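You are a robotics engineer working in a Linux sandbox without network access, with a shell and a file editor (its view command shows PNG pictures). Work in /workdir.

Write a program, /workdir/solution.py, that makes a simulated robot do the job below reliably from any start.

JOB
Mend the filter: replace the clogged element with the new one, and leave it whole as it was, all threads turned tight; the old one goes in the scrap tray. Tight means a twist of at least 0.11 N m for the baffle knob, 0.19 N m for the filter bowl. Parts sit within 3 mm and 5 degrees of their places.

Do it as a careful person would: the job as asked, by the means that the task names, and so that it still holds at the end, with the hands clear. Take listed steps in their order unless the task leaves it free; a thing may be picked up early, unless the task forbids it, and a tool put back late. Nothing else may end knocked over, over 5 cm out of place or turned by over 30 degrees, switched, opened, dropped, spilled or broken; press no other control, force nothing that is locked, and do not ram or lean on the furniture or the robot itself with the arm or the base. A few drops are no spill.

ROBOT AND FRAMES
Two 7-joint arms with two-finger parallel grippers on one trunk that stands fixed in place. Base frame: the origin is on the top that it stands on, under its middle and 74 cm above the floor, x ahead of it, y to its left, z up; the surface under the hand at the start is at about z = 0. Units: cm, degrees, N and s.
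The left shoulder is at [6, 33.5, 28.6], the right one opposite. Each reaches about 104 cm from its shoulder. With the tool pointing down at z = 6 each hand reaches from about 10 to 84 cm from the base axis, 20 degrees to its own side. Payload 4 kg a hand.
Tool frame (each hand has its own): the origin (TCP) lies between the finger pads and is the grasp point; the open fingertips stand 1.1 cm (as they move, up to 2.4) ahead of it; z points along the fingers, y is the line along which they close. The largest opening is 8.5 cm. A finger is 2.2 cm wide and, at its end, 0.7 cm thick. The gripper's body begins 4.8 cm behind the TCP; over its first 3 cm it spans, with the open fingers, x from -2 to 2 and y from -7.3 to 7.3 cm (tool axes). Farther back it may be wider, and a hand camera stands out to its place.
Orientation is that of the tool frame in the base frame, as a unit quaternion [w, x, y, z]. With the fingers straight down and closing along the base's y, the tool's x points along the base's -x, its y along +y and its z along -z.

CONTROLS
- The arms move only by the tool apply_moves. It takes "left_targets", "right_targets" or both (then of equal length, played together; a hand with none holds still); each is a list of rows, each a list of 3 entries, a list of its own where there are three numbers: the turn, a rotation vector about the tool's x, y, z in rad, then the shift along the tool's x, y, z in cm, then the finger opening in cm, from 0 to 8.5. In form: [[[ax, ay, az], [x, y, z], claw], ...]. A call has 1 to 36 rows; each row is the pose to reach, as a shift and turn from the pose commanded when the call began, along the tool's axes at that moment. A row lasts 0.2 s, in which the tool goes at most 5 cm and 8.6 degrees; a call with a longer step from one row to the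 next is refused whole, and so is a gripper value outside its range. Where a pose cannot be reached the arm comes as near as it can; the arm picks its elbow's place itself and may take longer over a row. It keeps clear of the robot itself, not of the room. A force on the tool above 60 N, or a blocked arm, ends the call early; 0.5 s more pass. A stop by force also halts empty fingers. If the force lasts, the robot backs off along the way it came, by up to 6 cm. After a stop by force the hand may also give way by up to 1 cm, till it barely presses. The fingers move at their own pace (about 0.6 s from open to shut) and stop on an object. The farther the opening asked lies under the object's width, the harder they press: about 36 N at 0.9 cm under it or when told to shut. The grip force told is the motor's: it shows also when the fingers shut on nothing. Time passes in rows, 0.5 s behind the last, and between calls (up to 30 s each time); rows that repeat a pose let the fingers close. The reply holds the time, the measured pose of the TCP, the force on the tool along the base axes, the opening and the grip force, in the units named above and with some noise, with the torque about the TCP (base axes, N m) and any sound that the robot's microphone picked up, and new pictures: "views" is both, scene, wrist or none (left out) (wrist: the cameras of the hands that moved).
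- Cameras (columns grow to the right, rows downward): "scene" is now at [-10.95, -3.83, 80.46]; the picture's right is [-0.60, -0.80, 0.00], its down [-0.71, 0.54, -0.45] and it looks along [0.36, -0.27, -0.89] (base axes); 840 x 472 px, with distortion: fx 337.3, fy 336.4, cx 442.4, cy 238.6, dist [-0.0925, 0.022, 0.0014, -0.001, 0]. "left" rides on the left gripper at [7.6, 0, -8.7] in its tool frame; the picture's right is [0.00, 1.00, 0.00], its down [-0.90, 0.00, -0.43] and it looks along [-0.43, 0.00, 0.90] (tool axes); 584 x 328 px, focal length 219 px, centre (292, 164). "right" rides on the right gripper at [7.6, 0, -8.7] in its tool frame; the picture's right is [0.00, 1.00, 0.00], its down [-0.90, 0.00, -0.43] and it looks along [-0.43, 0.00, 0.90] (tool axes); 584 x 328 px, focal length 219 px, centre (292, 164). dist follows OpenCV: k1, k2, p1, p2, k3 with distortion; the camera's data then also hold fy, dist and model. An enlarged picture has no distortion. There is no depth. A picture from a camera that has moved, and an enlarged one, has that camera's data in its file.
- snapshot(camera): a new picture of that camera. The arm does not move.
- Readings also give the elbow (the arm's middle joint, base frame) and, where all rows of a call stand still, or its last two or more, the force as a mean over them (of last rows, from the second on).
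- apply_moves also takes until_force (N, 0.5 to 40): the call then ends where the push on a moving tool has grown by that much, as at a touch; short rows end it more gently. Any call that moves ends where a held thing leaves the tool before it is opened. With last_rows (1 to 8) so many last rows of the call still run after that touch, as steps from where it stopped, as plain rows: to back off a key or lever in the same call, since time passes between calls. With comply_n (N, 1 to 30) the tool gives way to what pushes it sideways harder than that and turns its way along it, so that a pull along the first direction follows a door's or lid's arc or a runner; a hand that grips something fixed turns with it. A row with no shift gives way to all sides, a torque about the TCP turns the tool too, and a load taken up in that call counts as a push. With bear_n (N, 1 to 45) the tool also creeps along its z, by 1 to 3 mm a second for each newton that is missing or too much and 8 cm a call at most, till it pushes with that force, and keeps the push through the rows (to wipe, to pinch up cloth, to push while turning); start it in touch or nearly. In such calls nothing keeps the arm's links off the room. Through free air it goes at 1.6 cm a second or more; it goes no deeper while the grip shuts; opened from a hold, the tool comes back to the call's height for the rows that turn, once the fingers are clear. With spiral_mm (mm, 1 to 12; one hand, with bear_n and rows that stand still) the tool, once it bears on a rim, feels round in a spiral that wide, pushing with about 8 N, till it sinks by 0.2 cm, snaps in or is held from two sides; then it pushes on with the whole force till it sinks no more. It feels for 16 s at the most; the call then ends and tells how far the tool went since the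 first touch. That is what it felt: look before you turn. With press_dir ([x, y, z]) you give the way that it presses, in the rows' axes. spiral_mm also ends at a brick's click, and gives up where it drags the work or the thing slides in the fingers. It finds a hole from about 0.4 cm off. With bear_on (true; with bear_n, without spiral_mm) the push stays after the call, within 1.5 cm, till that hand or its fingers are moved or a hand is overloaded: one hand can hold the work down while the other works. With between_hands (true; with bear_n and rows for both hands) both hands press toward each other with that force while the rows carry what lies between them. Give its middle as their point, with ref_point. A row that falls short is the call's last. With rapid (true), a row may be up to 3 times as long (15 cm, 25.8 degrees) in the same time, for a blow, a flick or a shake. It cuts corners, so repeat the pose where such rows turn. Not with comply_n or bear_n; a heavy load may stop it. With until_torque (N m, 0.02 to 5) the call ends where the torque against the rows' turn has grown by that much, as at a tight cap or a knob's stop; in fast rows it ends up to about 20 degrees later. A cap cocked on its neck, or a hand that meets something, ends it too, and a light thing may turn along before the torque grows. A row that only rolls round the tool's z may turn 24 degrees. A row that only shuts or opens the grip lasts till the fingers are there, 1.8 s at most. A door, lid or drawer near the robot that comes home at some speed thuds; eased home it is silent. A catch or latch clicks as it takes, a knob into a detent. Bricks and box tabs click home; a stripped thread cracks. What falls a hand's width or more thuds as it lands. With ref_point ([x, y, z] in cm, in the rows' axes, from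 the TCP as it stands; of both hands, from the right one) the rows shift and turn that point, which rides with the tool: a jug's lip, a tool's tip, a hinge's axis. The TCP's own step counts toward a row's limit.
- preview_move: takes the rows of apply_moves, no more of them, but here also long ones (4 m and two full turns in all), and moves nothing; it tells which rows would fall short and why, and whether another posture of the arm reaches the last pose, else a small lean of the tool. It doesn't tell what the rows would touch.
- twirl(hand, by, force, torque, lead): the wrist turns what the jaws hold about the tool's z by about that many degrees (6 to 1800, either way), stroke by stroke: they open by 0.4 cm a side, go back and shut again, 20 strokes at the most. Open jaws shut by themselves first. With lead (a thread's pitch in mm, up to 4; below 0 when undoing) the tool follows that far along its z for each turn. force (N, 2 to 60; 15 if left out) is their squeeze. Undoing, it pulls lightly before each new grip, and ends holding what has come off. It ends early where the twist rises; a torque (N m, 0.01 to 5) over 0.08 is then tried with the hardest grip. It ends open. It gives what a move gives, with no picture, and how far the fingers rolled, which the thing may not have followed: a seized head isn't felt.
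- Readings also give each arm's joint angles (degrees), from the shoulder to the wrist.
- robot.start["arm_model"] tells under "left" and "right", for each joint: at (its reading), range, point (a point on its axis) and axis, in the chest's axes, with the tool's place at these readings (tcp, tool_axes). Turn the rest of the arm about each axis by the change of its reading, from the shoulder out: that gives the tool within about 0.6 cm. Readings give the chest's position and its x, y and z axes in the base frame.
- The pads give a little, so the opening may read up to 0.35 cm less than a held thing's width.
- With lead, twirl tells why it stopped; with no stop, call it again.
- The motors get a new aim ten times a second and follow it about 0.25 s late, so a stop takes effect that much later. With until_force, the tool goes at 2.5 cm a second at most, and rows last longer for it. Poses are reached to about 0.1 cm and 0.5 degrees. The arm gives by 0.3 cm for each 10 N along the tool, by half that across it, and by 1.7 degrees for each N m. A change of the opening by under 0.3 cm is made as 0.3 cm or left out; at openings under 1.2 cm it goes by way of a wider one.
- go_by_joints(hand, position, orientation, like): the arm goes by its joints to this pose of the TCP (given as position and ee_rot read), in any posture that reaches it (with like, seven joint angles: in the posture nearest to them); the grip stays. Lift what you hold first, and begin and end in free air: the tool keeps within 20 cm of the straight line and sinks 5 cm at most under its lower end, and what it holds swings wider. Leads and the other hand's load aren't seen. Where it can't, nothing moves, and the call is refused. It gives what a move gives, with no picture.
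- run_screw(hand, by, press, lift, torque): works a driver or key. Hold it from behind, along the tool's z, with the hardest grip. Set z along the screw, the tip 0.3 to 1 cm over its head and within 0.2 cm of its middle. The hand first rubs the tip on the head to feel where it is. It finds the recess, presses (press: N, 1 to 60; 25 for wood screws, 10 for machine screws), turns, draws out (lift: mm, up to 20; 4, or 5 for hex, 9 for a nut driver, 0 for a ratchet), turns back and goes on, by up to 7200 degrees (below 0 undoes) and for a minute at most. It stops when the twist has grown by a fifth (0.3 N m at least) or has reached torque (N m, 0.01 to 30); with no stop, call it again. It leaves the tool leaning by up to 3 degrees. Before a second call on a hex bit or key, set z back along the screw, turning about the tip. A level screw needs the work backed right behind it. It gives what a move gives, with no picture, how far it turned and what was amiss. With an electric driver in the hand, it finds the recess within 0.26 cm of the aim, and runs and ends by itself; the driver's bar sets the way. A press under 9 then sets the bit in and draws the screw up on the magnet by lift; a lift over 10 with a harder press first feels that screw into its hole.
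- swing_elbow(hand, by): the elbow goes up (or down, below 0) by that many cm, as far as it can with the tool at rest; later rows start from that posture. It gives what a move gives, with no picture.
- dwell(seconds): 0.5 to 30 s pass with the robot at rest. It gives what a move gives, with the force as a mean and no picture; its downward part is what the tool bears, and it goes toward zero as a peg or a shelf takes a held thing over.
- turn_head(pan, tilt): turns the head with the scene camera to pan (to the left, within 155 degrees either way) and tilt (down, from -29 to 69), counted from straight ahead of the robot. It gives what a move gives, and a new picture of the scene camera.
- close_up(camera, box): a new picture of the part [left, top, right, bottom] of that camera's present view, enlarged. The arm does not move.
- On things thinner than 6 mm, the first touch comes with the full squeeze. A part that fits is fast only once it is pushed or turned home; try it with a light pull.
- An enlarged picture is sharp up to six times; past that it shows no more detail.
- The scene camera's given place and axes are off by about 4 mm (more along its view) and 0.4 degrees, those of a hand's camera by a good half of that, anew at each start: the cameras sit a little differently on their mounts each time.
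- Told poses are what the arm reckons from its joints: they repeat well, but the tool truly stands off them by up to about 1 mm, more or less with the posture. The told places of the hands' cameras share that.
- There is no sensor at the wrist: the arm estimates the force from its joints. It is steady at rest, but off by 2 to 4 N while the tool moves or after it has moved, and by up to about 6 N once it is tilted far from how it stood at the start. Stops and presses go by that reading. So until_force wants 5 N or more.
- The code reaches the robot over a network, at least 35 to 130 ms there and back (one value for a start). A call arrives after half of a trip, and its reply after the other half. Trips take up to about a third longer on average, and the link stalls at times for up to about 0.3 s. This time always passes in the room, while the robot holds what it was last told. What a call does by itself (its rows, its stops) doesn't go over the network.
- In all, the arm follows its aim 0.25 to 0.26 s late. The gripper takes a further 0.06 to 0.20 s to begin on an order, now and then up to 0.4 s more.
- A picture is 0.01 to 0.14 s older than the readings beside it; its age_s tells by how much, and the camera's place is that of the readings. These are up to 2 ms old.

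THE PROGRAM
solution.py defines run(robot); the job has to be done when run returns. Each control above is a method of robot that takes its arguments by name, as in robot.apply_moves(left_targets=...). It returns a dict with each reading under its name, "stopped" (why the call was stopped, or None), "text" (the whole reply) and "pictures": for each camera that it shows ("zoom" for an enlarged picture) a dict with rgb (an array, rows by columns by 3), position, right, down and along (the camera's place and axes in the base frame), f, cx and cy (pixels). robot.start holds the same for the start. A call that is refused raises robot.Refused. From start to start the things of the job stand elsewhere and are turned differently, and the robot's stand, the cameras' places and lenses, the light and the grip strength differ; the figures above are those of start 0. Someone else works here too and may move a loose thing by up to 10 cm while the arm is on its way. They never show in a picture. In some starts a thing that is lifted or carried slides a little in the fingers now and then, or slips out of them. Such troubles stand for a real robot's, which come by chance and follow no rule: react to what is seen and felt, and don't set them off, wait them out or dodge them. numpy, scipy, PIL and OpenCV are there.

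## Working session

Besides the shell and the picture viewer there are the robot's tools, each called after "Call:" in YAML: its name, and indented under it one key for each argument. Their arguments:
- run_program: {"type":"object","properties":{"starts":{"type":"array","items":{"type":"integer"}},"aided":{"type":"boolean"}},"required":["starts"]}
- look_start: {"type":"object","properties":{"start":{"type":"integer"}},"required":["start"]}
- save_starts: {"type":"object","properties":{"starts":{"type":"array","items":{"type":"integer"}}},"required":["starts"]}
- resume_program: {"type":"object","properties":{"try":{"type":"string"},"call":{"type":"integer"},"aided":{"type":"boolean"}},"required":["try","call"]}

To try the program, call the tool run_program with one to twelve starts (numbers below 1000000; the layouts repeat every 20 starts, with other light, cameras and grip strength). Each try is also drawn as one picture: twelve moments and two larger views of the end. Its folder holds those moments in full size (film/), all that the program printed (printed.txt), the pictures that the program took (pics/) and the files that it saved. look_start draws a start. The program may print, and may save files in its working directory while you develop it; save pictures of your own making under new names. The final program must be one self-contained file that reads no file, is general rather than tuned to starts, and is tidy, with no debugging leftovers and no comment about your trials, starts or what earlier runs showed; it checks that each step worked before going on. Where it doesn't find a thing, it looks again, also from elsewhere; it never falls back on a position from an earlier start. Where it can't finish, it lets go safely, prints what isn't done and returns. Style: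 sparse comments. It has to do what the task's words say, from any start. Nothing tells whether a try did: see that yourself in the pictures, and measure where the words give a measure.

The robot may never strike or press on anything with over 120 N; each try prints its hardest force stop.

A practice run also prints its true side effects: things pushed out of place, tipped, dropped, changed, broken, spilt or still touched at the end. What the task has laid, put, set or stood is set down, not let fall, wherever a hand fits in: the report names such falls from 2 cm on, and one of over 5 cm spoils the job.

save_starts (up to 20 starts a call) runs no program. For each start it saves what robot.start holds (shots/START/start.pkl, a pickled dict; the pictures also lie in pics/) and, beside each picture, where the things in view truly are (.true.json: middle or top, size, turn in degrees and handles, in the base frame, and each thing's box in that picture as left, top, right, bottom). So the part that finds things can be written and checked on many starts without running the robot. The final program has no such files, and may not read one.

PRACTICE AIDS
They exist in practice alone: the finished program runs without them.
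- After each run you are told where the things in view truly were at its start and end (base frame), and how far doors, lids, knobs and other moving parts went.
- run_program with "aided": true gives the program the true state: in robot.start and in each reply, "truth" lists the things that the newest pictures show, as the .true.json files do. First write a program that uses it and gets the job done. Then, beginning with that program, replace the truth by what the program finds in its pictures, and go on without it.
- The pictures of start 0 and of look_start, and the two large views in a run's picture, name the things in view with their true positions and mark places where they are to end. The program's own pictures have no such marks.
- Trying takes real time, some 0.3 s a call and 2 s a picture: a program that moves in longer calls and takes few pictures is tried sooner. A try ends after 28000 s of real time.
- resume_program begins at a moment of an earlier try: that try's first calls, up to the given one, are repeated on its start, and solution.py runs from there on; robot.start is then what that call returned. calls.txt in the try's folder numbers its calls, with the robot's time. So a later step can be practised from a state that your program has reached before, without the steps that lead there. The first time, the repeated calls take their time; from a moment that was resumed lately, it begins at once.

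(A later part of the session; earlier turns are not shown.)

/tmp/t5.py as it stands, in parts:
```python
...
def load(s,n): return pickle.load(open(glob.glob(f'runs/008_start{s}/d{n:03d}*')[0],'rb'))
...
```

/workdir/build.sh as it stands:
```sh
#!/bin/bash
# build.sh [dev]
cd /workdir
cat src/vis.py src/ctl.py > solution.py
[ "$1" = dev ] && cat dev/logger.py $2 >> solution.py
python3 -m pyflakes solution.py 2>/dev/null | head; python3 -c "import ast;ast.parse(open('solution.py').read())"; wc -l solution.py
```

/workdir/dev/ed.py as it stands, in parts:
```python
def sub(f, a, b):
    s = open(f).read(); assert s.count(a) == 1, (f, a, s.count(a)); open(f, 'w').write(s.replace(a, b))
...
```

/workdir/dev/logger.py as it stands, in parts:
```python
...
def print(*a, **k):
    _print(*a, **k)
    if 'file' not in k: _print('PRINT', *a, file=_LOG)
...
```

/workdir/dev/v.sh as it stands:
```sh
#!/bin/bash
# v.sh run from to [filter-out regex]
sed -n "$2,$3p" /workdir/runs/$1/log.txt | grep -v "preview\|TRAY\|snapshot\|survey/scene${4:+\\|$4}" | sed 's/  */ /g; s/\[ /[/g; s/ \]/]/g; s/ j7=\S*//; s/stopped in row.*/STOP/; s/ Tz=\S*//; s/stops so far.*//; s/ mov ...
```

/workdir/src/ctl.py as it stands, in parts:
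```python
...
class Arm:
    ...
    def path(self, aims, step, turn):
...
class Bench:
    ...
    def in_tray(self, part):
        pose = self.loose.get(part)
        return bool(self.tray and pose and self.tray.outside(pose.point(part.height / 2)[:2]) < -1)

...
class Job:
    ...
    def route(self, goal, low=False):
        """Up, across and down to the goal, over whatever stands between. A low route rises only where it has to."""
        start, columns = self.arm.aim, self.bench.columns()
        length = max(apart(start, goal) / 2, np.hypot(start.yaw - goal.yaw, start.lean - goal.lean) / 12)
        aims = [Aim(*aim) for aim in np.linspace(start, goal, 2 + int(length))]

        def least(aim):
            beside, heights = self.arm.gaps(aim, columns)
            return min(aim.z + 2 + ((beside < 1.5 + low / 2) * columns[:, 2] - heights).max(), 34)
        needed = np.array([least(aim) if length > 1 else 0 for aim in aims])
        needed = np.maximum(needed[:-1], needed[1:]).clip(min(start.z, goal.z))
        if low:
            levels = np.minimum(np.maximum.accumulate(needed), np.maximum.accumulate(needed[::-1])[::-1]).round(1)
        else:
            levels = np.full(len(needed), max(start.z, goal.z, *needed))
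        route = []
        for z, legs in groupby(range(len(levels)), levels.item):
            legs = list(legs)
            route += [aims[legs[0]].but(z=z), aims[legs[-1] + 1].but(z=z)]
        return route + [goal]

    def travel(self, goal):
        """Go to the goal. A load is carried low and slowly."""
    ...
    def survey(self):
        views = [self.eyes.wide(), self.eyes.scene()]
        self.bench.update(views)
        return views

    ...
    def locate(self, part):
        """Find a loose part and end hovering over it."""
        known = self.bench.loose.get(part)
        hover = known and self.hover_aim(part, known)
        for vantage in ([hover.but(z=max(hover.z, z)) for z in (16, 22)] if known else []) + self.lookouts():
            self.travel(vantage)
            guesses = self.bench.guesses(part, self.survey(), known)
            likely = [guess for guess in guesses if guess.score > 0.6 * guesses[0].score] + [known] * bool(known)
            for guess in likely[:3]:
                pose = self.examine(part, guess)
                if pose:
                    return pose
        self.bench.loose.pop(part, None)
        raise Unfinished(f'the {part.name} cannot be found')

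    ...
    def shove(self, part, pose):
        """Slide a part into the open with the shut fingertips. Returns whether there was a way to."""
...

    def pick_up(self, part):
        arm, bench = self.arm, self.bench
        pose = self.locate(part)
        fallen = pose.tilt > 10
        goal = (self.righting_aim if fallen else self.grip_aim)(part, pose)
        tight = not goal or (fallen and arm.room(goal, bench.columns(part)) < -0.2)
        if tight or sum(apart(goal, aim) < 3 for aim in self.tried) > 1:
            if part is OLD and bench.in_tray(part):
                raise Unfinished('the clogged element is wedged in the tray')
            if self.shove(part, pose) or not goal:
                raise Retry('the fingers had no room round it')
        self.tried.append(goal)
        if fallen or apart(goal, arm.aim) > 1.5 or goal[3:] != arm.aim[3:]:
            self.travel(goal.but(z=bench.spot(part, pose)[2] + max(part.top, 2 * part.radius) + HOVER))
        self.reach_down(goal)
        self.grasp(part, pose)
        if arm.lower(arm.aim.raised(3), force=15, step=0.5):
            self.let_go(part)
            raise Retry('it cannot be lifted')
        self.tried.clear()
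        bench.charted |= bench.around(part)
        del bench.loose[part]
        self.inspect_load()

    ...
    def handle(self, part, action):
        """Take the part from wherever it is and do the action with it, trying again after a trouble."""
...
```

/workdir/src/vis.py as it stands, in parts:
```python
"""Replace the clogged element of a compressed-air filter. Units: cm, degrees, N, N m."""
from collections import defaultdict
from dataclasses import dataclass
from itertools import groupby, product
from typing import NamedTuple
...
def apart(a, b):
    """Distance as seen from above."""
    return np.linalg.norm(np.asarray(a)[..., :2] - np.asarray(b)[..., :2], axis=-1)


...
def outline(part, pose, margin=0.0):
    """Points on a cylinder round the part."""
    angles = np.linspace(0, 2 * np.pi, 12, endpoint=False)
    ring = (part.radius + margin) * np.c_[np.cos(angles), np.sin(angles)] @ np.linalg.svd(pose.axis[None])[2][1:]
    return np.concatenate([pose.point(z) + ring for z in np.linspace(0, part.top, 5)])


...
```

```bash
cd /workdir && grep -n "DROP\|PLAN\|The \|shove\|SHOVE" runs/025_start394/log.txt | head -50; cat runs/025_start394/printed.txt | head -30; ls runs/025_start394 | head; cat dev/logger.py
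```

```text
1:PLAN {('knob', 0): 16, ('clogged element', 0): 5}
138:DROP knob [25.94 -5.57  9.5 ]
140:PRINT The knob: it slipped out of the fingers.
171:PRINT The knob: the fingers cannot get down to it.
198:PRINT The knob: the fingers cannot get down to it.
227:PRINT The knob: the fingers cannot get down to it.
255:PRINT The knob: the fingers cannot get down to it.
287:PRINT The knob: the fingers cannot get down to it.
323:PRINT The knob: the fingers cannot get down to it.
347:PRINT The knob: the fingers cannot get down to it.
386:PRINT The knob: the fingers cannot get down to it.
426:PRINT The knob: the fingers cannot get down to it.
468:PRINT The knob: the fingers cannot get down to it.
508:PRINT The knob: the fingers cannot get down to it.
548:PRINT The knob: the fingers cannot get down to it.
593:PRINT The knob: the fingers cannot get down to it.
637:PRINT The knob: the fingers cannot get down to it.
726:DROP clogged element [ 20.93 -11.96  16.98]
728:PRINT The clogged element: it slipped out of the fingers.
973:PRINT The filter is mended.
The knob: it slipped out of the fingers.
The knob: the fingers cannot get down to it.
The knob: the fingers cannot get down to it.
The knob: the fingers cannot get down to it.
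The knob: the fingers cannot get down to it.
The knob: the fingers cannot get down to it.
The knob: the fingers cannot get down to it.
The knob: the fingers cannot get down to it.
The knob: the fingers cannot get down to it.
The knob: the fingers cannot get down to it.
The knob: the fingers cannot get down to it.
The knob: the fingers cannot get down to it.
The knob: the fingers cannot get down to it.
The knob: the fingers cannot get down to it.
The knob: the fingers cannot get down to it.
The clogged element: it slipped out of the fingers.
The filter is mended.
time 947.0
calls.txt
d005.pkl
d007.pkl
d009.pkl
d011.pkl
d012.pkl
d013.pkl
d015.pkl
d024.pkl
d025.pkl


# ---- practice only ----
import pickle as _pk, time as _time, traceback as _tb, sys as _sys
np.set_printoptions(precision=2, suppress=True, linewidth=250)
_LOG = open('log.txt', 'w', buffering=1)
def _log(*a): print(*a, file=_LOG)
class _Spy:
    def __init__(s, r):
        s._r, s.start, s.Refused, s.n, s.last, s.truth = r, r.start, r.Refused, 0, r.start, {}
    def __getattr__(s, name):
        f = getattr(s._r, name)
        def call(**k):
            who = '/'.join(x.name for x in _tb.extract_stack()[-6:-1] if x.name not in ('move', 'go', 'handle', 'run', '_run', 'reaches', '<module>'))
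            try: r = f(**k)
            except s.Refused as e:
                _log('REFUSED', name, who, e); raise
            s.n += 1
            for t in r.get('truth') or []: s.truth[t['name']] = t
            opts = {a: b for a, b in k.items() if not a.endswith('targets') and a not in ('views', 'press_dir')}
            if name == 'preview_move':
                if 'fall short' in r['text']: _log(s.n, 'preview', who, r['text'][:130].replace('\n', ' '))
            elif name in ('snapshot', 'close_up'):
                L = s.last
                for c, p in r['pictures'].items():
                    _pk.dump(dict(pic=p, truth=r.get('truth'), p=np.array(L['right_position']), R=Rotation.from_quat(np.roll(L['right_ee_rot'], -1)).as_matrix(), w=L['right_gripper_width'], tag=who, cam=k['camera']), open(f'd{s.n:03d}.pkl', 'wb'))
                _log(s.n, name, who, opts)
            else:
                s.last = r
                R = Rotation.from_quat(np.roll(r['right_ee_rot'], -1)).as_matrix(); yaw = np.degrees(np.arctan2(-R[0, 1], R[1, 1]))
                ex = [x for x in r['text'].split('\n') if not x.startswith(('left_', 'right_', 'time', 'chest', 'head pan', 'right joints', 'left joints', 'stopped')) and x]
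                _log(s.n, f"t={r['time']:.1f} {who} p={np.array(r['right_position'])} yaw={yaw:.0f} j7={','.join(str(round(a)) for a in r['right_joint angles'])} F={np.array(r['right_wrist_force'])} Tz={r['right_wrist_torque'][2]} w={r['right_gripper_width']} g={r['right_finger_force']}", opts or '', (r['stopped'] or '')[:110], *ex)
            return r
        return call
_N = {'guard': 'bowl guard', 'bowl': 'filter bowl', 'knob': 'baffle knob'}
_fit, _run, _print = fit, run, print
def print(*a, **k):
    _print(*a, **k)
    if 'file' not in k: _print('PRINT', *a, file=_LOG)
def fit(view, part, pose, *a, **k):
    p = _fit(view, part, pose, *a, **k); t = _SPY.truth.get(_N.get(part.name, part.name))
    if _sys._getframe(1).f_code.co_name != 'fit_resting' or p.score > 0.45: _log(f'   FIT {part.name} foot={p.foot} tilt={p.tilt:.1f} moved={p.foot - pose.foot} score={p.score:.2f} fill={fill_score(view, part, p.foot[None], p.axis[None])[0]:.2f}', t and f"err={p.point(part.top / 2) - t['centre']} ttilt={t['tilt']} tyaw={t['yaw']}")
    return p
_fr = fit_resting
def fit_resting(view, part, guess, floor):
    p = _fr(view, part, guess, floor); _log('   CHOSE', p and (p.foot.round(2), round(float(p.tilt)), round(float(p.heading)), round(float(p.score), 2))); return p
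_guesses, _update = Bench.guesses, Bench.update
def _g(s, part, *a, **k):
    g = _guesses(s, part, *a, **k); t = _SPY.truth.get(_N.get(part.name, part.name))
    _log('   GUESS', part.name, [(p.foot[:2].round(1).tolist(), int(p.tilt), round(float(p.score), 2)) for p in g[:4]], t and t['centre']); return g
def _u(s, views):
    _update(s, views); t = _SPY.truth.get('scrap tray')
    _log('   TRAY', s.tray_seen, s.tray and (s.tray.middle, round(float(s.tray.score), 2)), t and (t.get('centre') or t.get('top')))
Bench.guesses, Bench.update = _g, _u
_handle = Job.handle
def _h(s, part, action):
    _log('==', part.name, action.__name__, 'stroke', s.stroke and np.array(s.stroke), 'axis', s.bench.axis, 'shift', s.eyes.shift)
    _pk.dump(dict(bench=s.bench.__dict__, stroke=s.stroke, shift=s.eyes.shift), open(f'state{_SPY.n:03d}.pk', 'wb')) if 0 else None
    return _handle(s, part, action)
Job.handle = _h
def run(robot):
    global _SPY
    _SPY = _Spy(robot)
    try: _run(_SPY)
    except Exception:
        _log(_tb.format_exc()); _print(_tb.format_exc()[-600:])
    _print('time', _SPY.last['time'])
```

```bash
cd /workdir && grep -n "DROP\|PLAN\|The \|shove\|SHOVE" runs/025_start397/log.txt | head -50; cat runs/025_start397/printed.txt | head -30
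```

```text
1:PLAN {('bowl', 0): 24, ('new element', 1): 5}
76:DROP bowl [20.21  5.06 10.75]
78:PRINT The bowl: it slipped out of the fingers.
176:162 preview pick_up/shove/choose/<genexpr> right hand would fall short: row 2, 3, 4, 5 (row 2: the arm would meet the other arm; short by 5.7 cm and 17.0 degrees; no clear p
177:163 preview pick_up/shove/choose/<genexpr> right hand would fall short: row 2, 3, 4, 5, 6 (row 2: the arm would meet the robot's body; short by 3.5 cm and 39.0 degrees; no c
178:164 preview pick_up/shove/choose/<genexpr> right hand would fall short: row 2, 3, 4, 5, 6, 7 (row 2: the arm would meet the robot's body; short by 2.3 cm and 34.0 degrees; n
179:165 preview pick_up/shove/choose/<genexpr> right hand would fall short: row 2, 3, 4, 5, 6 (row 2: the arm would meet the robot's body; short by 3.1 cm and 19.0 degrees; no c
180:166 preview pick_up/shove/choose/<genexpr> right hand would fall short: row 2, 3, 4, 5, 6 (row 2: the arm would meet the robot's body; short by 3.1 cm and 36.0 degrees; no c
181:167 preview pick_up/shove/choose/<genexpr> right hand would fall short: row 2, 3, 4, 5, 6, 7 (row 2: the arm would meet the robot's body; short by 2.5 cm and 29.0 degrees; a
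182:168 preview pick_up/shove/choose/<genexpr> right hand would fall short: row 2, 3, 4, 5, 6, 7, 8, 9, 10, 11 (row 2: the arm would meet the robot's body; short by 0.9 cm and 3
183:170 t=124.6 shove/travel/_m p=[12.04 25.18 10.86] yaw=150 j7=48,53,-39,84,1,44,-103 F=[ 0.  -2.6  1.3] Tz=-0.16 w=0.0 g=19.8  
184:171 t=125.3 shove/reach_down/_m p=[12.03 25.15 10.86] yaw=150 j7=48,53,-39,84,1,44,-103 F=[ 0.3 -2.9  1.3] Tz=-0.18 w=0.0 g=19.7  
185:172 t=129.1 shove/reach_down/lower/_m p=[11.98 25.1   2.91] yaw=150 j7=48,60,-37,86,4,36,-101 F=[ 0.6 -1.1  2.7] Tz=-0.06 w=0.0 g=20.3 {'until_force': 6} 
186:173 t=133.2 pick_up/shove/_m p=[ 3.9  21.25  2.93] yaw=150 j7=54,55,-36,99,1,23,-105 F=[ 0.7 -1.   2.5] Tz=-0.07 w=0.0 g=20.2 {'until_force': 12} 
187:174 t=134.2 pick_up/shove/_m p=[12.1  25.11  2.93] yaw=150 j7=48,60,-38,85,4,36,-101 F=[ 0.1 -2.   1. ] Tz=-0.15 w=0.0 g=20.6  
188:PRINT The bowl: the fingers had no room round it.
796:PRINT The bowl: the fingers did not close on it.
865:PRINT The bowl: the hand did not get there.
918:PRINT The bowl: the hand did not get there.
971:PRINT The bowl: the hand did not get there.
1024:PRINT The bowl: the hand did not get there.
1077:PRINT The bowl: the hand did not get there.
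1130:PRINT The bowl: the hand did not get there.
1183:PRINT The bowl: the hand did not get there.
1236:PRINT The bowl: the hand did not get there.
1289:PRINT The bowl: the hand did not get there.
1342:PRINT The bowl: the hand did not get there.
1395:PRINT The bowl: the hand did not get there.
1448:PRINT The bowl: the hand did not get there.
1501:PRINT The bowl: the hand did not get there.
1554:PRINT The bowl: the hand did not get there.
1607:PRINT The bowl: the hand did not get there.
The bowl: it slipped out of the fingers.
The bowl: the fingers had no room round it.
The bowl: the fingers did not close on it.
The bowl: the hand did not get there.
The bowl: the hand did not get there.
The bowl: the hand did not get there.
The bowl: the hand did not get there.
The bowl: the hand did not get there.
The bowl: the hand did not get there.
The bowl: the hand did not get there.
The bowl: the hand did not get there.
The bowl: the hand did not get there.
The bowl: the hand did not get there.
The bowl: the hand did not get there.
The bowl: the hand did not get there.
The bowl: the hand did not get there.
The bowl: the hand did not get there.
The bowl: the hand did not get there.
Stopped: the bowl keeps giving trouble. Not done: unscrew the bowl, unscrew the knob, take out the clogged element, put in the new element, screw on the knob, screw on the bowl, put back the guard, scrap the clogged element.
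time 334.0
```

```bash
cd /workdir && W=200 dev/v.sh 025_start394 136 260
```

```text
DROP knob [25.94 -5.57 9.5]
126 t=216.8 set_down/travel/_m p=[25.99 -5.59 9.41] yaw=-14 F=[0. -0.3 -1.4] w=4.06 g=0.1 
PRINT The knob: it slipped out of the fingers.
127 t=218.3 recover/let_go/_m p=[25.99 -5.6 9.42] yaw=-14 F=[0. -0.3 -1.5] w=3.78 g=0.0 
128 t=219.0 _h/recover/_m p=[25.99 -5.6 9.42] yaw=-14 F=[0. -0.3 -1.4] w=3.78 g=0.0 
129 t=223.8 height_on_filter/travel/_m p=[20.96 -11.94 15.58] yaw=-150 F=[0.1 1.5 -1.6] w=4.77 g=0.0 
130 close_up _h/recover/height_on_filter/close 
 FIT knob foot=[20.82 -11.76 9.83] tilt=0.0 score=0.23 fill=0.03 err=[-7.88 -5.16 9.12] ttilt=108 tyaw=-89.0
134 t=225.4 locate/travel/_m p=[26.1 -5.58 15.98] yaw=-165 F=[-1.1 0.8 -0.9] w=4.77 g=0.1 
 GUESS knob [([29.5, -6.7], 108, 0.9), ([19.6, -20.0], 0, 0.27)] [28.7, -6.6, 1.5]
 GUESS knob [([29.5, -6.7], 108, 0.9), ([19.6, -20.0], 0, 0.27)] [28.7, -6.6, 1.5]
138 t=229.1 examine/travel/_m p=[28.79 -6.44 5.92] yaw=-90 F=[-0.2 0.4 -0.2] w=4.77 g=0.0 
139 close_up pick_up/locate/examine/close 
 FIT knob foot=[29.38 -6.74 1.73] tilt=108.0 score=0.67 fill=0.98 err=[-0.07 -0.1 -0.01] ttilt=108 tyaw=-89.0
 FIT knob foot=[29.39 -6.71 1.73] tilt=108.0 score=0.67 fill=0.99 err=[-0.06 -0.06 -0.01] ttilt=108 tyaw=-89.0
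 FIT knob foot=[28.16 -5.53 1.73] tilt=108.0 score=0.45 fill=0.76 err=[-0.35 0.35 -0.01] ttilt=108 tyaw=-89.0
 FIT knob foot=[29.29 -6.61 1.73] tilt=108.0 score=0.48 fill=0.57 err=[0.69 0.74 -0.01] ttilt=108 tyaw=-89.0
 FIT knob foot=[29.3 -6.64 1.73] tilt=108.0 score=0.48 fill=0.58 err=[0.7 0.71 -0.01] ttilt=108 tyaw=-89.0
 FIT knob foot=[28.65 -6.94 0.] tilt=0.0 score=0.45 fill=0.77 err=[-0.05 -0.34 -0.71] ttilt=108 tyaw=-89.0
 FIT knob foot=[29.41 -6.63 1.73] tilt=108.0 score=0.67 fill=1.00 err=[-0.04 0.03 -0.01] ttilt=108 tyaw=-89.0
 FIT knob foot=[29.39 -6.71 1.73] tilt=108.0 score=0.67 fill=0.99 err=[-0.06 -0.06 -0.01] ttilt=108 tyaw=-89.0
 FIT knob foot=[28.16 -5.53 1.73] tilt=108.0 score=0.45 fill=0.76 err=[-0.35 0.35 -0.01] ttilt=108 tyaw=-89.0
 FIT knob foot=[29.29 -6.61 1.73] tilt=108.0 score=0.48 fill=0.57 err=[0.69 0.74 -0.01] ttilt=108 tyaw=-89.0
 FIT knob foot=[29.3 -6.64 1.73] tilt=108.0 score=0.48 fill=0.58 err=[0.7 0.71 -0.01] ttilt=108 tyaw=-89.0
 CHOSE (array([29.39, -6.71, 1.73]), 108, 176, 0.67)
142 t=235.6 pick_up/travel/_m p=[29.08 -6.72 7.77] yaw=-4 F=[-0.9 0.5 -1.4] w=5.57 g=0.1 
143 t=236.4 pick_up/reach_down/_m p=[29.06 -6.71 7.75] yaw=-4 F=[-0.8 0.3 -0.9] w=5.57 g=0.0 
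144 t=238.2 pick_up/reach_down/lower/_m p=[29.05 -6.72 5.7] yaw=-4 F=[-0.6 1. -0.2] w=5.57 g=0.0  STOP
145 t=239.0 pick_up/reach_down/lower/_m p=[29. -6.63 6.21] yaw=-4 F=[-0.5 0. -0.8] w=5.57 g=0.0 
146 t=240.2 pick_up/reach_down/lower/_m p=[29. -6.59 5.71] yaw=-4 F=[-0.9 0.9 -0.2] w=5.6 g=0.3  STOP
PRINT The knob: the fingers cannot get down to it.
147 t=241.3 recover/let_go/_m p=[28.88 -6.56 6.] yaw=-4 F=[-3.7 -0.3 6.4] w=3.81 g=1.1 
148 t=242.2 _h/recover/_m p=[29.02 -6.7 7.53] yaw=-4 F=[-0.6 0.3 -0.6] w=3.81 g=0.1 
149 t=247.2 height_on_filter/travel/_m p=[20.96 -12.02 15.62] yaw=-150 F=[-1. 1.5 -1.1] w=4.8 g=0.0 
150 close_up _h/recover/height_on_filter/close 
 FIT knob foot=[20.81 -11.75 9.72] tilt=0.0 score=0.22 fill=0.03 err=[-7.89 -5.15 9.01] ttilt=108 tyaw=-89.0
154 t=250.1 locate/travel/_m p=[28.7 -6.72 15.98] yaw=-90 F=[0.3 0.8 -0.6] w=4.8 g=0.1 
 GUESS knob [([29.5, -6.7], 108, 0.91), ([17.0, -20.1], 108, -0.01)] [28.7, -6.6, 1.5]
158 t=252.1 examine/travel/_m p=[28.76 -6.45 5.93] yaw=-90 F=[-0.1 0.4 -1.5] w=4.8 g=0.0 
159 close_up pick_up/locate/examine/close 
 FIT knob foot=[29.42 -6.55 1.73] tilt=108.0 score=0.65 fill=1.00 err=[-0.03 0.1 -0.01] ttilt=108 tyaw=-89.0
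 FIT knob foot=[29.42 -6.56 1.73] tilt=108.0 score=0.65 fill=1.00 err=[-0.03 0.1 -0.01] ttilt=108 tyaw=-89.0
 FIT knob foot=[29.28 -6.63 1.73] tilt=108.0 score=0.47 fill=0.58 err=[0.69 0.71 -0.01] ttilt=108 tyaw=-89.0
 FIT knob foot=[29.28 -6.64 1.73] tilt=108.0 score=0.47 fill=0.59 err=[0.69 0.7 -0.01] ttilt=108 tyaw=-89.0
 FIT knob foot=[29.42 -6.55 1.73] tilt=108.0 score=0.65 fill=1.00 err=[-0.03 0.1 -0.01] ttilt=108 tyaw=-89.0
 FIT knob foot=[29.42 -6.56 1.73] tilt=108.0 score=0.65 fill=1.00 err=[-0.03 0.1 -0.01] ttilt=108 tyaw=-89.0
 FIT knob foot=[29.28 -6.63 1.73] tilt=108.0 score=0.47 fill=0.58 err=[0.69 0.71 -0.01] ttilt=108 tyaw=-89.0
 FIT knob foot=[29.28 -6.64 1.73] tilt=108.0 score=0.47 fill=0.59 err=[0.69 0.7 -0.01] ttilt=108 tyaw=-89.0
 CHOSE (array([29.42, -6.56, 1.73]), 108, 175, 0.65)
162 t=259.4 pick_up/travel/_m p=[28.81 -6.39 7.71] yaw=150 F=[-0.2 0.1 -1.1] w=5.6 g=0.0 
163 t=260.2 pick_up/reach_down/_m p=[28.81 -6.41 7.75] yaw=150 F=[-0.2 0.2 -1.] w=5.6 g=0.0 
164 t=262.0 pick_up/reach_down/lower/_m p=[28.82 -6.34 5.9] yaw=150 F=[-0.8 0.8 0.8] w=5.6 g=0.2  STOP
165 t=262.7 pick_up/reach_down/lower/_m p=[28.85 -6.37 6.4] yaw=150 F=[-0.7 -0.9 -0.2] w=5.6 g=0.1 
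166 t=263.9 pick_up/reach_down/lower/_m p=[28.82 -6.32 5.9] yaw=150 F=[-1.7 -0.5 -0.4] w=5.6 g=0.0  STOP
PRINT The knob: the fingers cannot get down to it.
167 t=265.3 recover/let_go/_m p=[28.82 -6.14 6.24] yaw=150 F=[1.5 -0.4 7.6] w=3.84 g=1.3 
168 t=266.2 _h/recover/_m p=[28.82 -6.3 7.52] yaw=150 F=[-0.9 -0.2 -1.6] w=3.81 g=0.1 
169 t=269.2 height_on_filter/travel/_m p=[20.92 -11.85 15.59] yaw=-150 F=[0.4 0.8 -1.6] w=4.8 g=0.0 
170 close_up _h/recover/height_on_filter/close 
 FIT knob foot=[21.04 -12.14 9.74] tilt=0.0 score=0.22 fill=0.04 err=[-7.66 -5.54 9.03] ttilt=108 tyaw=-89.0
174 t=272.1 locate/travel/_m p=[28.66 -6.46 15.94] yaw=-90 F=[0.6 1.2 -0.6] w=4.8 g=0.0 
 GUESS knob [([29.5, -6.7], 108, 0.91), ([17.0, -20.1], 108, -0.02)] [28.7, -6.6, 1.5]
178 t=273.9 examine/travel/_m p=[28.75 -6.35 5.94] yaw=-90 F=[-0.1 1.1 -0.3] w=4.8 g=0.0 
179 close_up pick_up/locate/examine/close 
 FIT knob foot=[29.39 -6.65 1.73] tilt=108.0 score=0.63 fill=1.00 err=[-0.06 -0.01 -0.01] ttilt=108 tyaw=-89.0
 FIT knob foot=[29.39 -6.62 1.73] tilt=108.0 score=0.62 fill=0.99 err=[-0.06 0.05 -0.01] ttilt=108 tyaw=-89.0
 FIT knob foot=[29.18 -6.72 1.73] tilt=108.0 score=0.49 fill=0.72 err=[0.53 0.63 -0.01] ttilt=108 tyaw=-89.0
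 FIT knob foot=[29.29 -6.71 1.73] tilt=108.0 score=0.49 fill=0.66 err=[0.6 0.64 -0.01] ttilt=108 tyaw=-89.0
 FIT knob foot=[29.39 -6.65 1.73] tilt=108.0 score=0.63 fill=1.00 err=[-0.06 -0.01 -0.01] ttilt=108 tyaw=-89.0
 FIT knob foot=[29.39 -6.62 1.73] tilt=108.0 score=0.62 fill=0.99 err=[-0.06 0.05 -0.01] ttilt=108 tyaw=-89.0
 FIT knob foot=[29.11 -6.72 1.73] tilt=108.0 score=0.47 fill=0.58 err=[0.67 0.58 -0.01] ttilt=108 tyaw=-89.0
 FIT knob foot=[29.29 -6.71 1.73] tilt=108.0 score=0.49 fill=0.66 err=[0.6 0.64 -0.01] ttilt=108 tyaw=-89.0
 CHOSE (array([29.39, -6.65, 1.73]), 108, 176, 0.63)
182 t=279.5 pick_up/travel/_m p=[28.97 -6.72 13.72] yaw=-159 F=[0.7 0.6 -0.1] w=5.6 g=0.0 
183 t=280.2 travel/reach_down/_m p=[28.96 -6.7 13.74] yaw=-159 F=[0.6 0.5 -0.1] w=5.6 g=0.1 
184 t=283.2 travel/reach_down/lower/_m p=[29.02 -6.69 7.79] yaw=-159 F=[-0.2 0.3 -0.4] w=5.6 g=0.2  
185 t=283.9 pick_up/reach_down/_m p=[29.01 -6.7 7.78] yaw=-159 F=[-0.1 0.4 -0.3] w=5.6 g=0.1 
186 t=286.0 pick_up/reach_down/lower/_m p=[28.94 -6.7 5.46] yaw=-159 F=[-2. 0.5 1.4] w=5.6 g=0.1  STOP
187 t=286.7 pick_up/reach_down/lower/_m p=[29.05 -6.72 5.91] yaw=-159 F=[-0.4 0.9 -2.3] w=5.6 g=0.0 
188 t=287.8 pick_up/reach_down/lower/_m p=[29.02 -6.73 5.46] yaw=-159 F=[-0.1 -1.5 0.7] w=5.6 g=0.0  STOP
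PRINT The knob: the fingers cannot get down to it.
189 t=288.9 recover/let_go/_m p=[29.05 -6.58 5.71] yaw=-159 F=[-1.8 1.1 4.8] w=3.84 g=1.2 
190 t=289.9 _h/recover/_m p=[29.12 -6.73 7.48] yaw=-159 F=[0.8 0.7 -0.8] w=3.81 g=0.0 
191 t=291.7 height_on_filter/travel/_m p=[21. -12.02 15.63] yaw=-150 F=[-1.1 1. -1.] w=4.8 g=0.0 
192 close_up _h/recover/height_on_filter/close 
 FIT knob foot=[20.8 -11.73 9.69] tilt=0.0 score=0.22 fill=0.02 err=[-7.9 -5.13 8.98] ttilt=108 tyaw=-89.0
196 t=294.6 locate/travel/_m p=[28.71 -6.66 15.96] yaw=-90 F=[-0.9 0.9 0.3] w=4.8 g=0.0 
 GUESS knob [([29.5, -6.7], 108, 0.89), ([17.0, -20.1], 108, 0.0)] [28.7, -6.6, 1.5]
200 t=296.4 examine/travel/_m p=[28.84 -6.4 6.] yaw=-90 F=[-0.2 1.8 -0.1] w=4.8 g=0.1 
201 close_up pick_up/locate/examine/close 
 FIT knob foot=[29.41 -6.57 1.73] tilt=108.0 score=0.64 fill=0.97 err=[-0.04 0.08 -0.01] ttilt=108 tyaw=-89.0
 FIT knob foot=[29.4 -6.57 1.73] tilt=108.0 score=0.64 fill=0.97 err=[-0.05 0.08 -0.01] ttilt=108 tyaw=-89.0
 FIT knob foot=[29.23 -6.9 1.73] tilt=108.0 score=0.49 fill=0.63 err=[0.65 0.44 -0.01] ttilt=108 tyaw=-89.0
 FIT knob foot=[29.22 -6.9 1.73] tilt=108.0 score=0.49 fill=0.64 err=[0.63 0.44 -0.01] ttilt=108 tyaw=-89.0
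 FIT knob foot=[29.41 -6.57 1.73] tilt=108.0 score=0.64 fill=0.97 err=[-0.04 0.08 -0.01] ttilt=108 tyaw=-89.0
 FIT knob foot=[29.4 -6.57 1.73] tilt=108.0 score=0.64 fill=0.97 err=[-0.05 0.08 -0.01] ttilt=108 tyaw=-89.0
 FIT knob foot=[29.23 -6.9 1.73] tilt=108.0 score=0.49 fill=0.63 err=[0.65 0.44 -0.01] ttilt=108 tyaw=-89.0
 FIT knob foot=[29.22 -6.9 1.73] tilt=108.0 score=0.49 fill=0.64 err=[0.63 0.44 -0.01] ttilt=108 tyaw=-89.0
 CHOSE (array([29.4 , -6.57, 1.73]), 108, 176, 0.64)
205 t=302.8 pick_up/travel/_m p=[29.05 -6.53 7.82] yaw=-4 F=[-0.5 1.6 -0.6] w=5.6 g=0.0 
206 t=303.5 pick_up/reach_down/_m p=[29.08 -6.57 7.85] yaw=-4 F=[-0.2 1.7 -1.] w=5.6 g=0.1 
207 t=305.3 pick_up/reach_down/lower/_m p=[29.07 -6.56 5.72] yaw=-4 F=[0.1 0.4 0.7] w=5.6 g=0.6  STOP
208 t=306.1 pick_up/reach_down/lower/_m p=[29.02 -6.59 6.19] yaw=-4 F=[-0.4 0. -0.8] w=5.6 g=0.1 
209 t=307.3 pick_up/reach_down/lower/_m p=[29.1 -6.46 5.73] yaw=-4 F=[-0.3 1. -1.2] w=5.6 g=0.1  STOP
PRINT The knob: the fingers cannot get down to it.
210 t=308.6 recover/let_go/_m p=[28.97 -6.25 6.] yaw=-4 F=[-1.9 1.5 6.5] w=3.84 g=2.5 
211 t=309.6 _h/recover/_m p=[29. -6.54 7.45] yaw=-4 F=[-0.6 1.1 -1.3] w=3.81 g=0.1 
212 t=314.5 height_on_filter/travel/_m p=[20.87 -11.93 15.51] yaw=-150 F=[0.1 0.5 -1.5] w=4.8 g=0.2 
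213 close_up _h/recover/height_on_filter/close 
 FIT knob foot=[20.81 -11.74 9.74] tilt=0.0 score=0.24 fill=0.02 err=[-7.89 -5.14 9.03] ttilt=108 tyaw=-89.0
```

```bash
cd /workdir && ls runs/025_start394/d1[2-6]*.pkl; cat dev/pk.py; ls runs/025_start394/film | head -20
```

```text
runs/025_start394/d120.pkl
runs/025_start394/d130.pkl
runs/025_start394/d135.pkl
runs/025_start394/d136.pkl
runs/025_start394/d139.pkl
runs/025_start394/d150.pkl
runs/025_start394/d155.pkl
runs/025_start394/d156.pkl
runs/025_start394/d159.pkl
import sys,pickle,numpy as np
from PIL import Image, ImageDraw
def sheet(out,cols,w,items):
    h=int(w*0.565); rows=(len(items)+cols-1)//cols
    W=Image.new('RGB',(cols*w,rows*h))
    for i,(name,rgb) in enumerate(items):
        im=Image.fromarray(rgb); k=min(w/im.width,h/im.height); im=im.resize((int(im.width*k),int(im.height*k)),Image.LANCZOS)
        ImageDraw.Draw(im).text((2,2),name,fill=(255,255,0))
        W.paste(im,((i%cols)*w,(i//cols)*h))
    W.save(out)
if __name__=='__main__':
    sheet(sys.argv[1],int(sys.argv[2]),int(sys.argv[3]),[(f[-40:],pickle.load(open(f,'rb'))['pic']['rgb']) for f in sys.argv[4:]])
00_0s.png
01_39s.png
02_78s.png
03_102s.png
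04_154s.png
05_229s.png
06_315s.png
07_437s.png
08_607s.png
09_718s.png
10_839s.png
11_947s.png
```

```bash
cd /workdir && python3 dev/pk.py /tmp/a.png 2 600 runs/025_start394/d135.pkl runs/025_start394/d136.pkl runs/025_start394/d139.pkl runs/025_start394/d155.pkl; python3 -c "
import pickle
d=pickle.load(open('runs/025_start394/d135.pkl','rb'))
for t in d['truth']: print({k:t[k] for k in t if k in ('name','centre','top','size','tilt','yaw')})"
```

```text
{'name': 'swirl ring', 'centre': [21.0, -12.0, 5.3], 'size': [3.1, 3.1, 1.4], 'yaw': -90.0, 'tilt': 0}
{'name': 'new element', 'centre': [30.2, -2.8, 1.8], 'size': [2.8, 2.8, 3.6], 'yaw': 152.0, 'tilt': 0}
{'name': 'baffle knob', 'centre': [28.7, -6.6, 1.5], 'size': [3.4, 3.4, 1.6], 'yaw': -89.0, 'tilt': 108}
{'name': 'filter bowl', 'centre': [33.9, -12.1, 4.6], 'size': [4.9, 4.9, 9.2], 'yaw': -15.0, 'tilt': 0}
{'name': 'bowl guard', 'centre': [21.2, 3.0, 4.2], 'size': [5.7, 5.7, 8.4], 'yaw': -90.0, 'tilt': 0}
{'name': 'clogged element', 'centre': [21.0, -12.0, 7.8], 'size': [2.8, 2.8, 3.6], 'yaw': -90.0, 'tilt': 0}
{'name': 'scrap tray', 'top': [26.4, -27.6, 0.4], 'size': [10.4, 7.4], 'yaw': -69.0}
{'name': 'scrap tray', 'centre': [26.4, -27.6, 1.4], 'size': [12.0, 9.0, 2.8], 'yaw': -69.0, 'tilt': 0}
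{'name': 'leaflet', 'centre': [51.3, -23.0, 13.3], 'size': [42.0, 19.3, 26.5], 'yaw': -98.0, 'tilt': 0}
{'name': 'socket sleeve', 'centre': [34.4, 22.8, 1.3], 'size': [2.4, 2.4, 2.5], 'yaw': -90.0, 'tilt': 0}
{'name': 'push-in bulb', 'centre': [40.5, 23.1, 3.2], 'size': [1.7, 1.7, 5.0], 'yaw': -90.0, 'tilt': 0}
{'name': 'push-in bulb', 'centre': [40.5, 40.5, 3.2], 'size': [1.7, 1.7, 5.0], 'yaw': -90.0, 'tilt': 0}
{'name': 'spacer ring', 'centre': [28.2, 29.1, 0.5], 'size': [2.5, 2.5, 0.9], 'yaw': -90.0, 'tilt': 0}
{'name': 'socket sleeve', 'centre': [34.1, 28.6, 1.3], 'size': [2.4, 2.4, 2.5], 'yaw': -90.0, 'tilt': 0}
{'name': 'push-in bulb', 'centre': [40.5, 34.7, 3.2], 'size': [1.7, 1.7, 5.0], 'yaw': -90.0, 'tilt': 0}
{'name': 'leaflet', 'centre': [56.9, 50.0, 13.3], 'size': [42.0, 19.3, 26.5], 'yaw': -90.0, 'tilt': 0}
```

View /tmp/a.png

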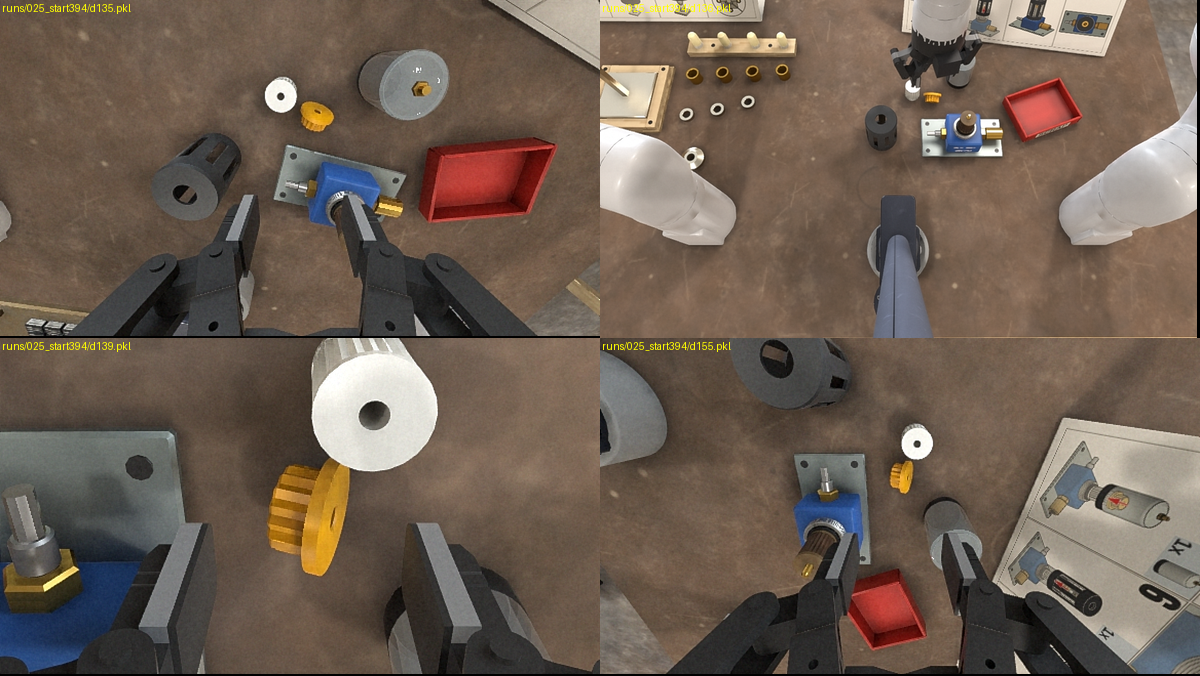

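```bash
cd /workdir && W=220 dev/v.sh 025_start397 76 200 "FIT" | head -60; echo ......; W=260 dev/v.sh 025_start397 780 925 "FIT" | head -50
```

```text
DROP bowl [20.21 5.06 10.75]
67 t=105.8 set_down/travel/_m p=[20.23 5.09 10.77] yaw=-60 F=[0.4 -0.6 -0.3] w=6.41 g=0.1 
PRINT The bowl: it slipped out of the fingers.
68 t=107.3 recover/let_go/_m p=[20.24 5.09 10.78] yaw=-60 F=[0.4 -0.6 -0.5] w=6.07 g=0.0 
69 t=108.4 _h/recover/_m p=[20.26 5.05 15.09] yaw=-60 F=[0.8 0.1 -0.7] w=6.07 g=0.0 
70 t=111.8 height_on_filter/travel/_m p=[26.12 -1.98 18.22] yaw=-150 F=[0.1 1. -0.9] w=7.08 g=0.0 
71 close_up _h/recover/height_on_filter/close 
75 t=114.4 locate/travel/_m p=[20.29 5.07 15.99] yaw=165 F=[-1.1 -1.4 0.5] w=7.08 g=0.1 
 GUESS bowl [([1.2, 21.9], 90, 0.32), ([5.3, -4.1], 90, 0.27), ([39.3, -12.1], 90, 0.24), ([22.0, 3.6], 0, 0.23)] [4.2, 22.6, 2.4]
 GUESS bowl [([1.2, 21.9], 90, 0.32), ([5.3, -4.1], 90, 0.27), ([39.3, -12.1], 90, 0.24), ([22.0, 3.6], 0, 0.23)] [4.2, 22.6, 2.4]
92 t=118.1 examine/travel/_m p=[4.82 23.24 13.64] yaw=135 F=[0.4 -2. 0.6] w=7.08 g=0.1 
93 close_up pick_up/locate/examine/close 
 CHOSE (array([8.49, 24.54, 2.45]), 90, -154, 0.53)
170 t=124.6 shove/travel/_m p=[12.04 25.18 10.86] yaw=150 F=[0. -2.6 1.3] w=0.0 g=19.8 
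171 t=125.3 shove/reach_down/_m p=[12.03 25.15 10.86] yaw=150 F=[0.3 -2.9 1.3] w=0.0 g=19.7 
172 t=129.1 shove/reach_down/lower/_m p=[11.98 25.1 2.91] yaw=150 F=[0.6 -1.1 2.7] w=0.0 g=20.3  
173 t=133.2 pick_up/shove/_m p=[3.9 21.25 2.93] yaw=150 F=[0.7 -1. 2.5] w=0.0 g=20.2  
174 t=134.2 pick_up/shove/_m p=[12.1 25.11 2.93] yaw=150 F=[0.1 -2. 1.] w=0.0 g=20.6 
PRINT The bowl: the fingers had no room round it.
175 t=135.7 recover/let_go/_m p=[12.07 25.1 2.93] yaw=150 F=[0.3 -2.3 1.7] w=6.12 g=0.1 
176 t=138.0 _h/recover/_m p=[12.09 25.11 15.14] yaw=150 F=[-0.3 -2. 1.8] w=6.12 g=0.0 
184 t=140.9 free_wrist/take_posture/_m p=[25.04 25.18 42.08] yaw=150 F=[0.1 -2. 1.6] w=6.12 g=0.0 
185 t=146.6 _h/free_wrist/take_posture/go_by_joints p=[35.97 -14.03 39.98] yaw=-150 F=[-0.5 -0.4 -0.2] w=6.12 g=0.0 {'hand': 'right', 'position': [36, -14, 40], 'orientation': [1.5848095757158822e-17, 0.9659258262890682,
......
754 t=214.5 examine/travel/_m p=[-0.02 26.94 13.63] yaw=60 F=[0.2 0. -0.6] w=7.13 g=0.0 
755 close_up pick_up/locate/examine/close 
 CHOSE (array([3.79, 26.44, 2.45]), 90, 173, 0.5)
761 t=217.6 pick_up/travel/_m p=[-0.45 26.69 13.51] yaw=19 F=[-0.9 0.7 -2.1] w=7.13 g=0.0 
762 t=218.3 pick_up/reach_down/_m p=[-0.44 26.7 13.54] yaw=19 F=[-1. 0.8 -2.1] w=7.13 g=0.2 
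763 t=223.1 pick_up/reach_down/lower/_m p=[-0.43 26.78 3.35] yaw=19 F=[0.5 -0.2 -0.7] w=7.13 g=0.1  
764 t=224.2 pick_up/grasp/_m p=[-0.55 26.11 3.43] yaw=18 F=[-1.2 -14.4 3.5] w=5.16 g=27.7 
PRINT The bowl: the fingers did not close on it.
765 t=225.5 recover/let_go/_m p=[-0.49 26.68 3.41] yaw=18 F=[-1.6 -2.8 -2.8] w=6.41 g=1.4 
766 t=227.7 _h/recover/_m p=[-0.4 26.74 15.11] yaw=18 F=[0.5 0.1 -2.5] w=6.36 g=0.0 
781 t=229.8 free_wrist/take_posture/_m p=[0.64 26.78 30.51] yaw=18 F=[-1.2 -0.4 -2.3] w=6.36 g=0.1 right hand out of reach, approached as far as the arm can: row 5 (row 5: the arm would meet the other arm; short by 2.9 cm and 0.0 degrees)
782 t=235.4 _h/free_wrist/take_posture/go_by_joints p=[35.99 -14.06 39.96] yaw=-150 F=[0.4 -0.1 -0.6] w=6.36 g=0.1 {'hand': 'right', 'position': [36, -14, 40], 'orientation': [1.5848095757158822e-17, 0.9659258262890682, 0.2588190451025207, -5.914589856893348e-
834 t=241.9 locate/travel/_m p=[4.47 21.75 39.97] yaw=-150 F=[0.4 -1.2 -2.2] w=7.15 g=0.1 right hand out of reach, approached as far as the arm can: row 13 (row 13: the arm would meet the other arm; short by 2.6 cm and 0.0 degrees)
PRINT The bowl: the hand did not get there.
835 t=243.0 recover/let_go/_m p=[4.45 21.76 39.93] yaw=-150 F=[0.2 -1.2 -1.9] w=6.17 g=0.1 
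836 t=243.8 _h/recover/_m p=[4.45 21.76 39.92] yaw=-150 F=[0.2 -1.2 -1.8] w=6.17 g=0.1 
888 t=248.2 locate/travel/_m p=[4.46 21.76 39.92] yaw=-150 F=[0.3 -1.3 -1.8] w=7.15 g=0.0 right hand out of reach, approached as far as the arm can: row 2 (row 2: the arm would meet the other arm; short by 3.4 cm and 0.0 degrees)
PRINT The bowl: the hand did not get there.
889 t=249.3 recover/let_go/_m p=[4.51 21.75 39.93] yaw=-150 F=[0.1 -1. -1.2] w=6.17 g=0.0 
890 t=250.1 _h/recover/_m p=[4.51 21.75 39.93] yaw=-150 F=[0. -1.1 -1.2] w=6.17 g=0.1 
```

```bash
cd /workdir && grep "preview" runs/025_start397/log.txt | sed -n '1,400p' | sed 's/.*preview //; s/row [0-9, ]*(/(/; s/row [0-9]*://; s/; short by.*//' | sort | uniq -c | sort -rn | head -20; ls runs/025_start397/film; ls runs/025_start397/*.png runs/025_start397/*.jpg 2>/dev/null
```

```text
    304 hover_aim/grip_aim/choose/<genexpr> right hand would fall short: ( the arm would meet the other arm
     68 pick_up/righting_aim/choose/<genexpr> right hand would fall short: ( the arm would meet the robot's body
     10 hover_aim/grip_aim/choose/<genexpr> right hand would fall short: ( the arm would meet the robot's body
      6 pick_up/shove/choose/<genexpr> right hand would fall short: ( the arm would meet the robot's body
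      5 free_wrist/measure_stroke/limit right hand would fall short: ( the arm would meet the robot's body
      4 set_down/plan_placing/choose/<genexpr> right hand would fall short: ( joint 6, 7 at its end (1 is at the shoulder)
      2 hover_aim/grip_aim/choose/<genexpr> right hand would fall short: ( joint 6 at its end (1 is at the shoulder)
      1 pick_up/shove/choose/<genexpr> right hand would fall short: ( the arm would meet the other arm
00_0s.png
01_19s.png
02_44s.png
03_63s.png
04_90s.png
05_107s.png
06_138s.png
07_163s.png
08_204s.png
09_242s.png
10_298s.png
11_334s.png
runs/025_start397/film.png
```

```bash
cd /workdir && cat dev/ed.py && cat > /tmp/e.py <<'EOF'
import sys
sys.path.insert(0,'dev')
from ed import *
sub(V, "from collections import defaultdict\n", "from collections import defaultdict\nfrom contextlib import suppress\n")
sub(C, "levels = np.full(len(needed), max(start.z, goal.z, *needed))", "levels = np.full(len(needed), max(min(start.z, 26), goal.z, *needed))")
sub(C, """            self.travel(vantage)
            guesses = self.bench.guesses(part, self.survey(), known)""", """            with suppress(Retry):
                self.travel(vantage)
            guesses = self.bench.guesses(part, self.survey(), known)""")
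sub(C, """    def pick_up(self, part):
""", """    def make_room(self, part, pose):
        \"\"\"Park elsewhere a part that stands close to this fallen one. Returns whether there was one.\"\"\"
        for other, near in self.bench.loose.items():
            gap = apart(outline(part, pose), near.foot).min() - other.radius
            if other is not part and gap < 2.5 and near.tilt < 10 and not self.bench.in_tray(other):
                self.handle(other, self.park)
                return True
        return False

    def pick_up(self, part):
""")
sub(C, "            if self.shove(part, pose) or not goal:", "            if (fallen and self.make_room(part, pose)) or self.shove(part, pose) or not goal:")
EOF
python3 /tmp/e.py && ./build.sh && grep -n "def outline" -A12 src/vis.py && sed -n 1,40p dev/mock.py
```

```text
def sub(f, a, b):
    s = open(f).read(); assert s.count(a) == 1, (f, a, s.count(a)); open(f, 'w').write(s.replace(a, b))
V, C = '/workdir/src/vis.py', '/workdir/src/ctl.py'
1365 solution.py
223:def outline(part, pose, margin=0.0):
224-    """Points on a cylinder round the part."""
225-    angles = np.linspace(0, 2 * np.pi, 12, endpoint=False)
226-    ring = (part.radius + margin) * np.c_[np.cos(angles), np.sin(angles)] @ np.linalg.svd(pose.axis[None])[2][1:]
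227-    return np.concatenate([pose.point(z) + ring for z in np.linspace(0, part.top, 5)])
228-
229-
230-def facing(view, feet, axes):
231-    """For each pose: the radial direction toward the camera, the one across it, the camera's range and height."""
232-    sight = view.eye - feet
233-    height = dot(sight, axes)
234-    radial = sight - height * axes + 1e-4
235-    toward = unit(radial)
"""Crude stand-in for the robot, vision stubbed: catches programming errors only."""
import sys,pickle,importlib.util,os,numpy as np
from scipy.spatial.transform import Rotation as Rot
os.makedirs('/tmp/mock',exist_ok=True); os.chdir('/tmp/mock')
spec=importlib.util.spec_from_file_location('sol','/workdir/solution.py'); S=importlib.util.module_from_spec(spec); sys.modules['sol']=S; spec.loader.exec_module(S)
UP=S.UP; seed=int(sys.argv[1]); SLIP=float(sys.argv[2]) if len(sys.argv)>2 else 0; rng=np.random.default_rng(seed)
AX=np.array([21.,-2.]); TRAY=S.Tray(np.array([31.,-19.]),-108.,0.9)
foot={p:np.r_[AX,p.seat] for p in (S.OLD,S.KNOB,S.BOWL,S.GUARD)}; foot[S.NEW]=np.array([12.,10,0]); fast={S.KNOB:1,S.BOWL:1,S.GUARD:1}
class Refused(Exception): pass
class Robot:
    Refused=Refused
    def __init__(s):
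        s.start=pickle.load(open('/workdir/shots/0/start.pkl','rb')); s.t=0; s.held=None; s.w=8.5; s.tz=0; s.f=0; s.calls=0
        s.P={h:np.array(s.start[h+'_position']) for h in ('left','right')}; s.R={h:Rot.from_quat(np.roll(s.start[h+'_ee_rot'],-1)).as_matrix() for h in s.P}; s.yaw=-150; s.dz=0
    def reply(s,stopped=None,text='',pics={}):
        r=dict(s.start); r.update(stopped=stopped,text=text,pictures=pics,time=s.t); s.calls+=1
        for h in s.P: r[h+'_position']=list(s.P[h]+[0,0,s.dz]); r[h+'_ee_rot']=list(np.roll(Rot.from_matrix(s.R[h]).as_quat(),1))
        p=s.P['right']; r['right_joint angles']=[0]*6+[s.yaw-(np.degrees(np.arctan2(p[1]+33.5,p[0]-6))-170)]
        r['right_gripper_width']=s.w; r['right_finger_force']=30 if s.held else 0; r['right_wrist_torque']=[0,0,round(s.tz+0.1+rng.normal()*0.07,2)]; r['right_wrist_force']=[0,0,s.f]
        return r
    def support(s,part):
        if S.apart(foot[part],AX)<1: return part.seat+part.play
        return 0.4 if TRAY.outside(foot[part][:2])<0 else 0
    def apply_moves(s,views,left_targets=None,right_targets=None,**o):
        h='left' if left_targets else 'right'; rows=left_targets or right_targets; P0,R0=s.P[h].copy(),s.R[h].copy(); s.t+=0.6; text=''; s.tz=0; s.f=0
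        assert 1<=len(rows)<=36
        for rv,sh,g in rows:
            p=P0+R0@sh; R=R0@Rot.from_rotvec(rv).as_matrix(); d=Rot.from_matrix(s.R[h].T@R).as_rotvec(degrees=True); dp=p-s.P[h]
            pure=np.linalg.norm(dp)<1e-3 and np.hypot(*d[:2])<0.01
            assert np.linalg.norm(dp)<=5 and np.linalg.norm(d)<=(24 if pure else 8.6) and 0<=g<=8.5,(dp,d,g)
            s.t+=max(0.2,np.linalg.norm(d)/65); s.P[h],s.R[h]=p,R
            if h=='left': continue
            dy=(Rot.from_matrix(R0.T@R).as_rotvec()*0)[2]+(s.R[h]@d)[2]; s.yaw+=dy; part=s.held
            if part and g>part.width:
                s.held=None; s.P[h]=p; s.dz=0
                if not fast.get(part):
                    drop=foot[part][2]-s.support(part); foot[part][2]-=drop
                    if drop>1: print('   DROP',part.name,drop)
            elif part:
                if fast.get(part):
```

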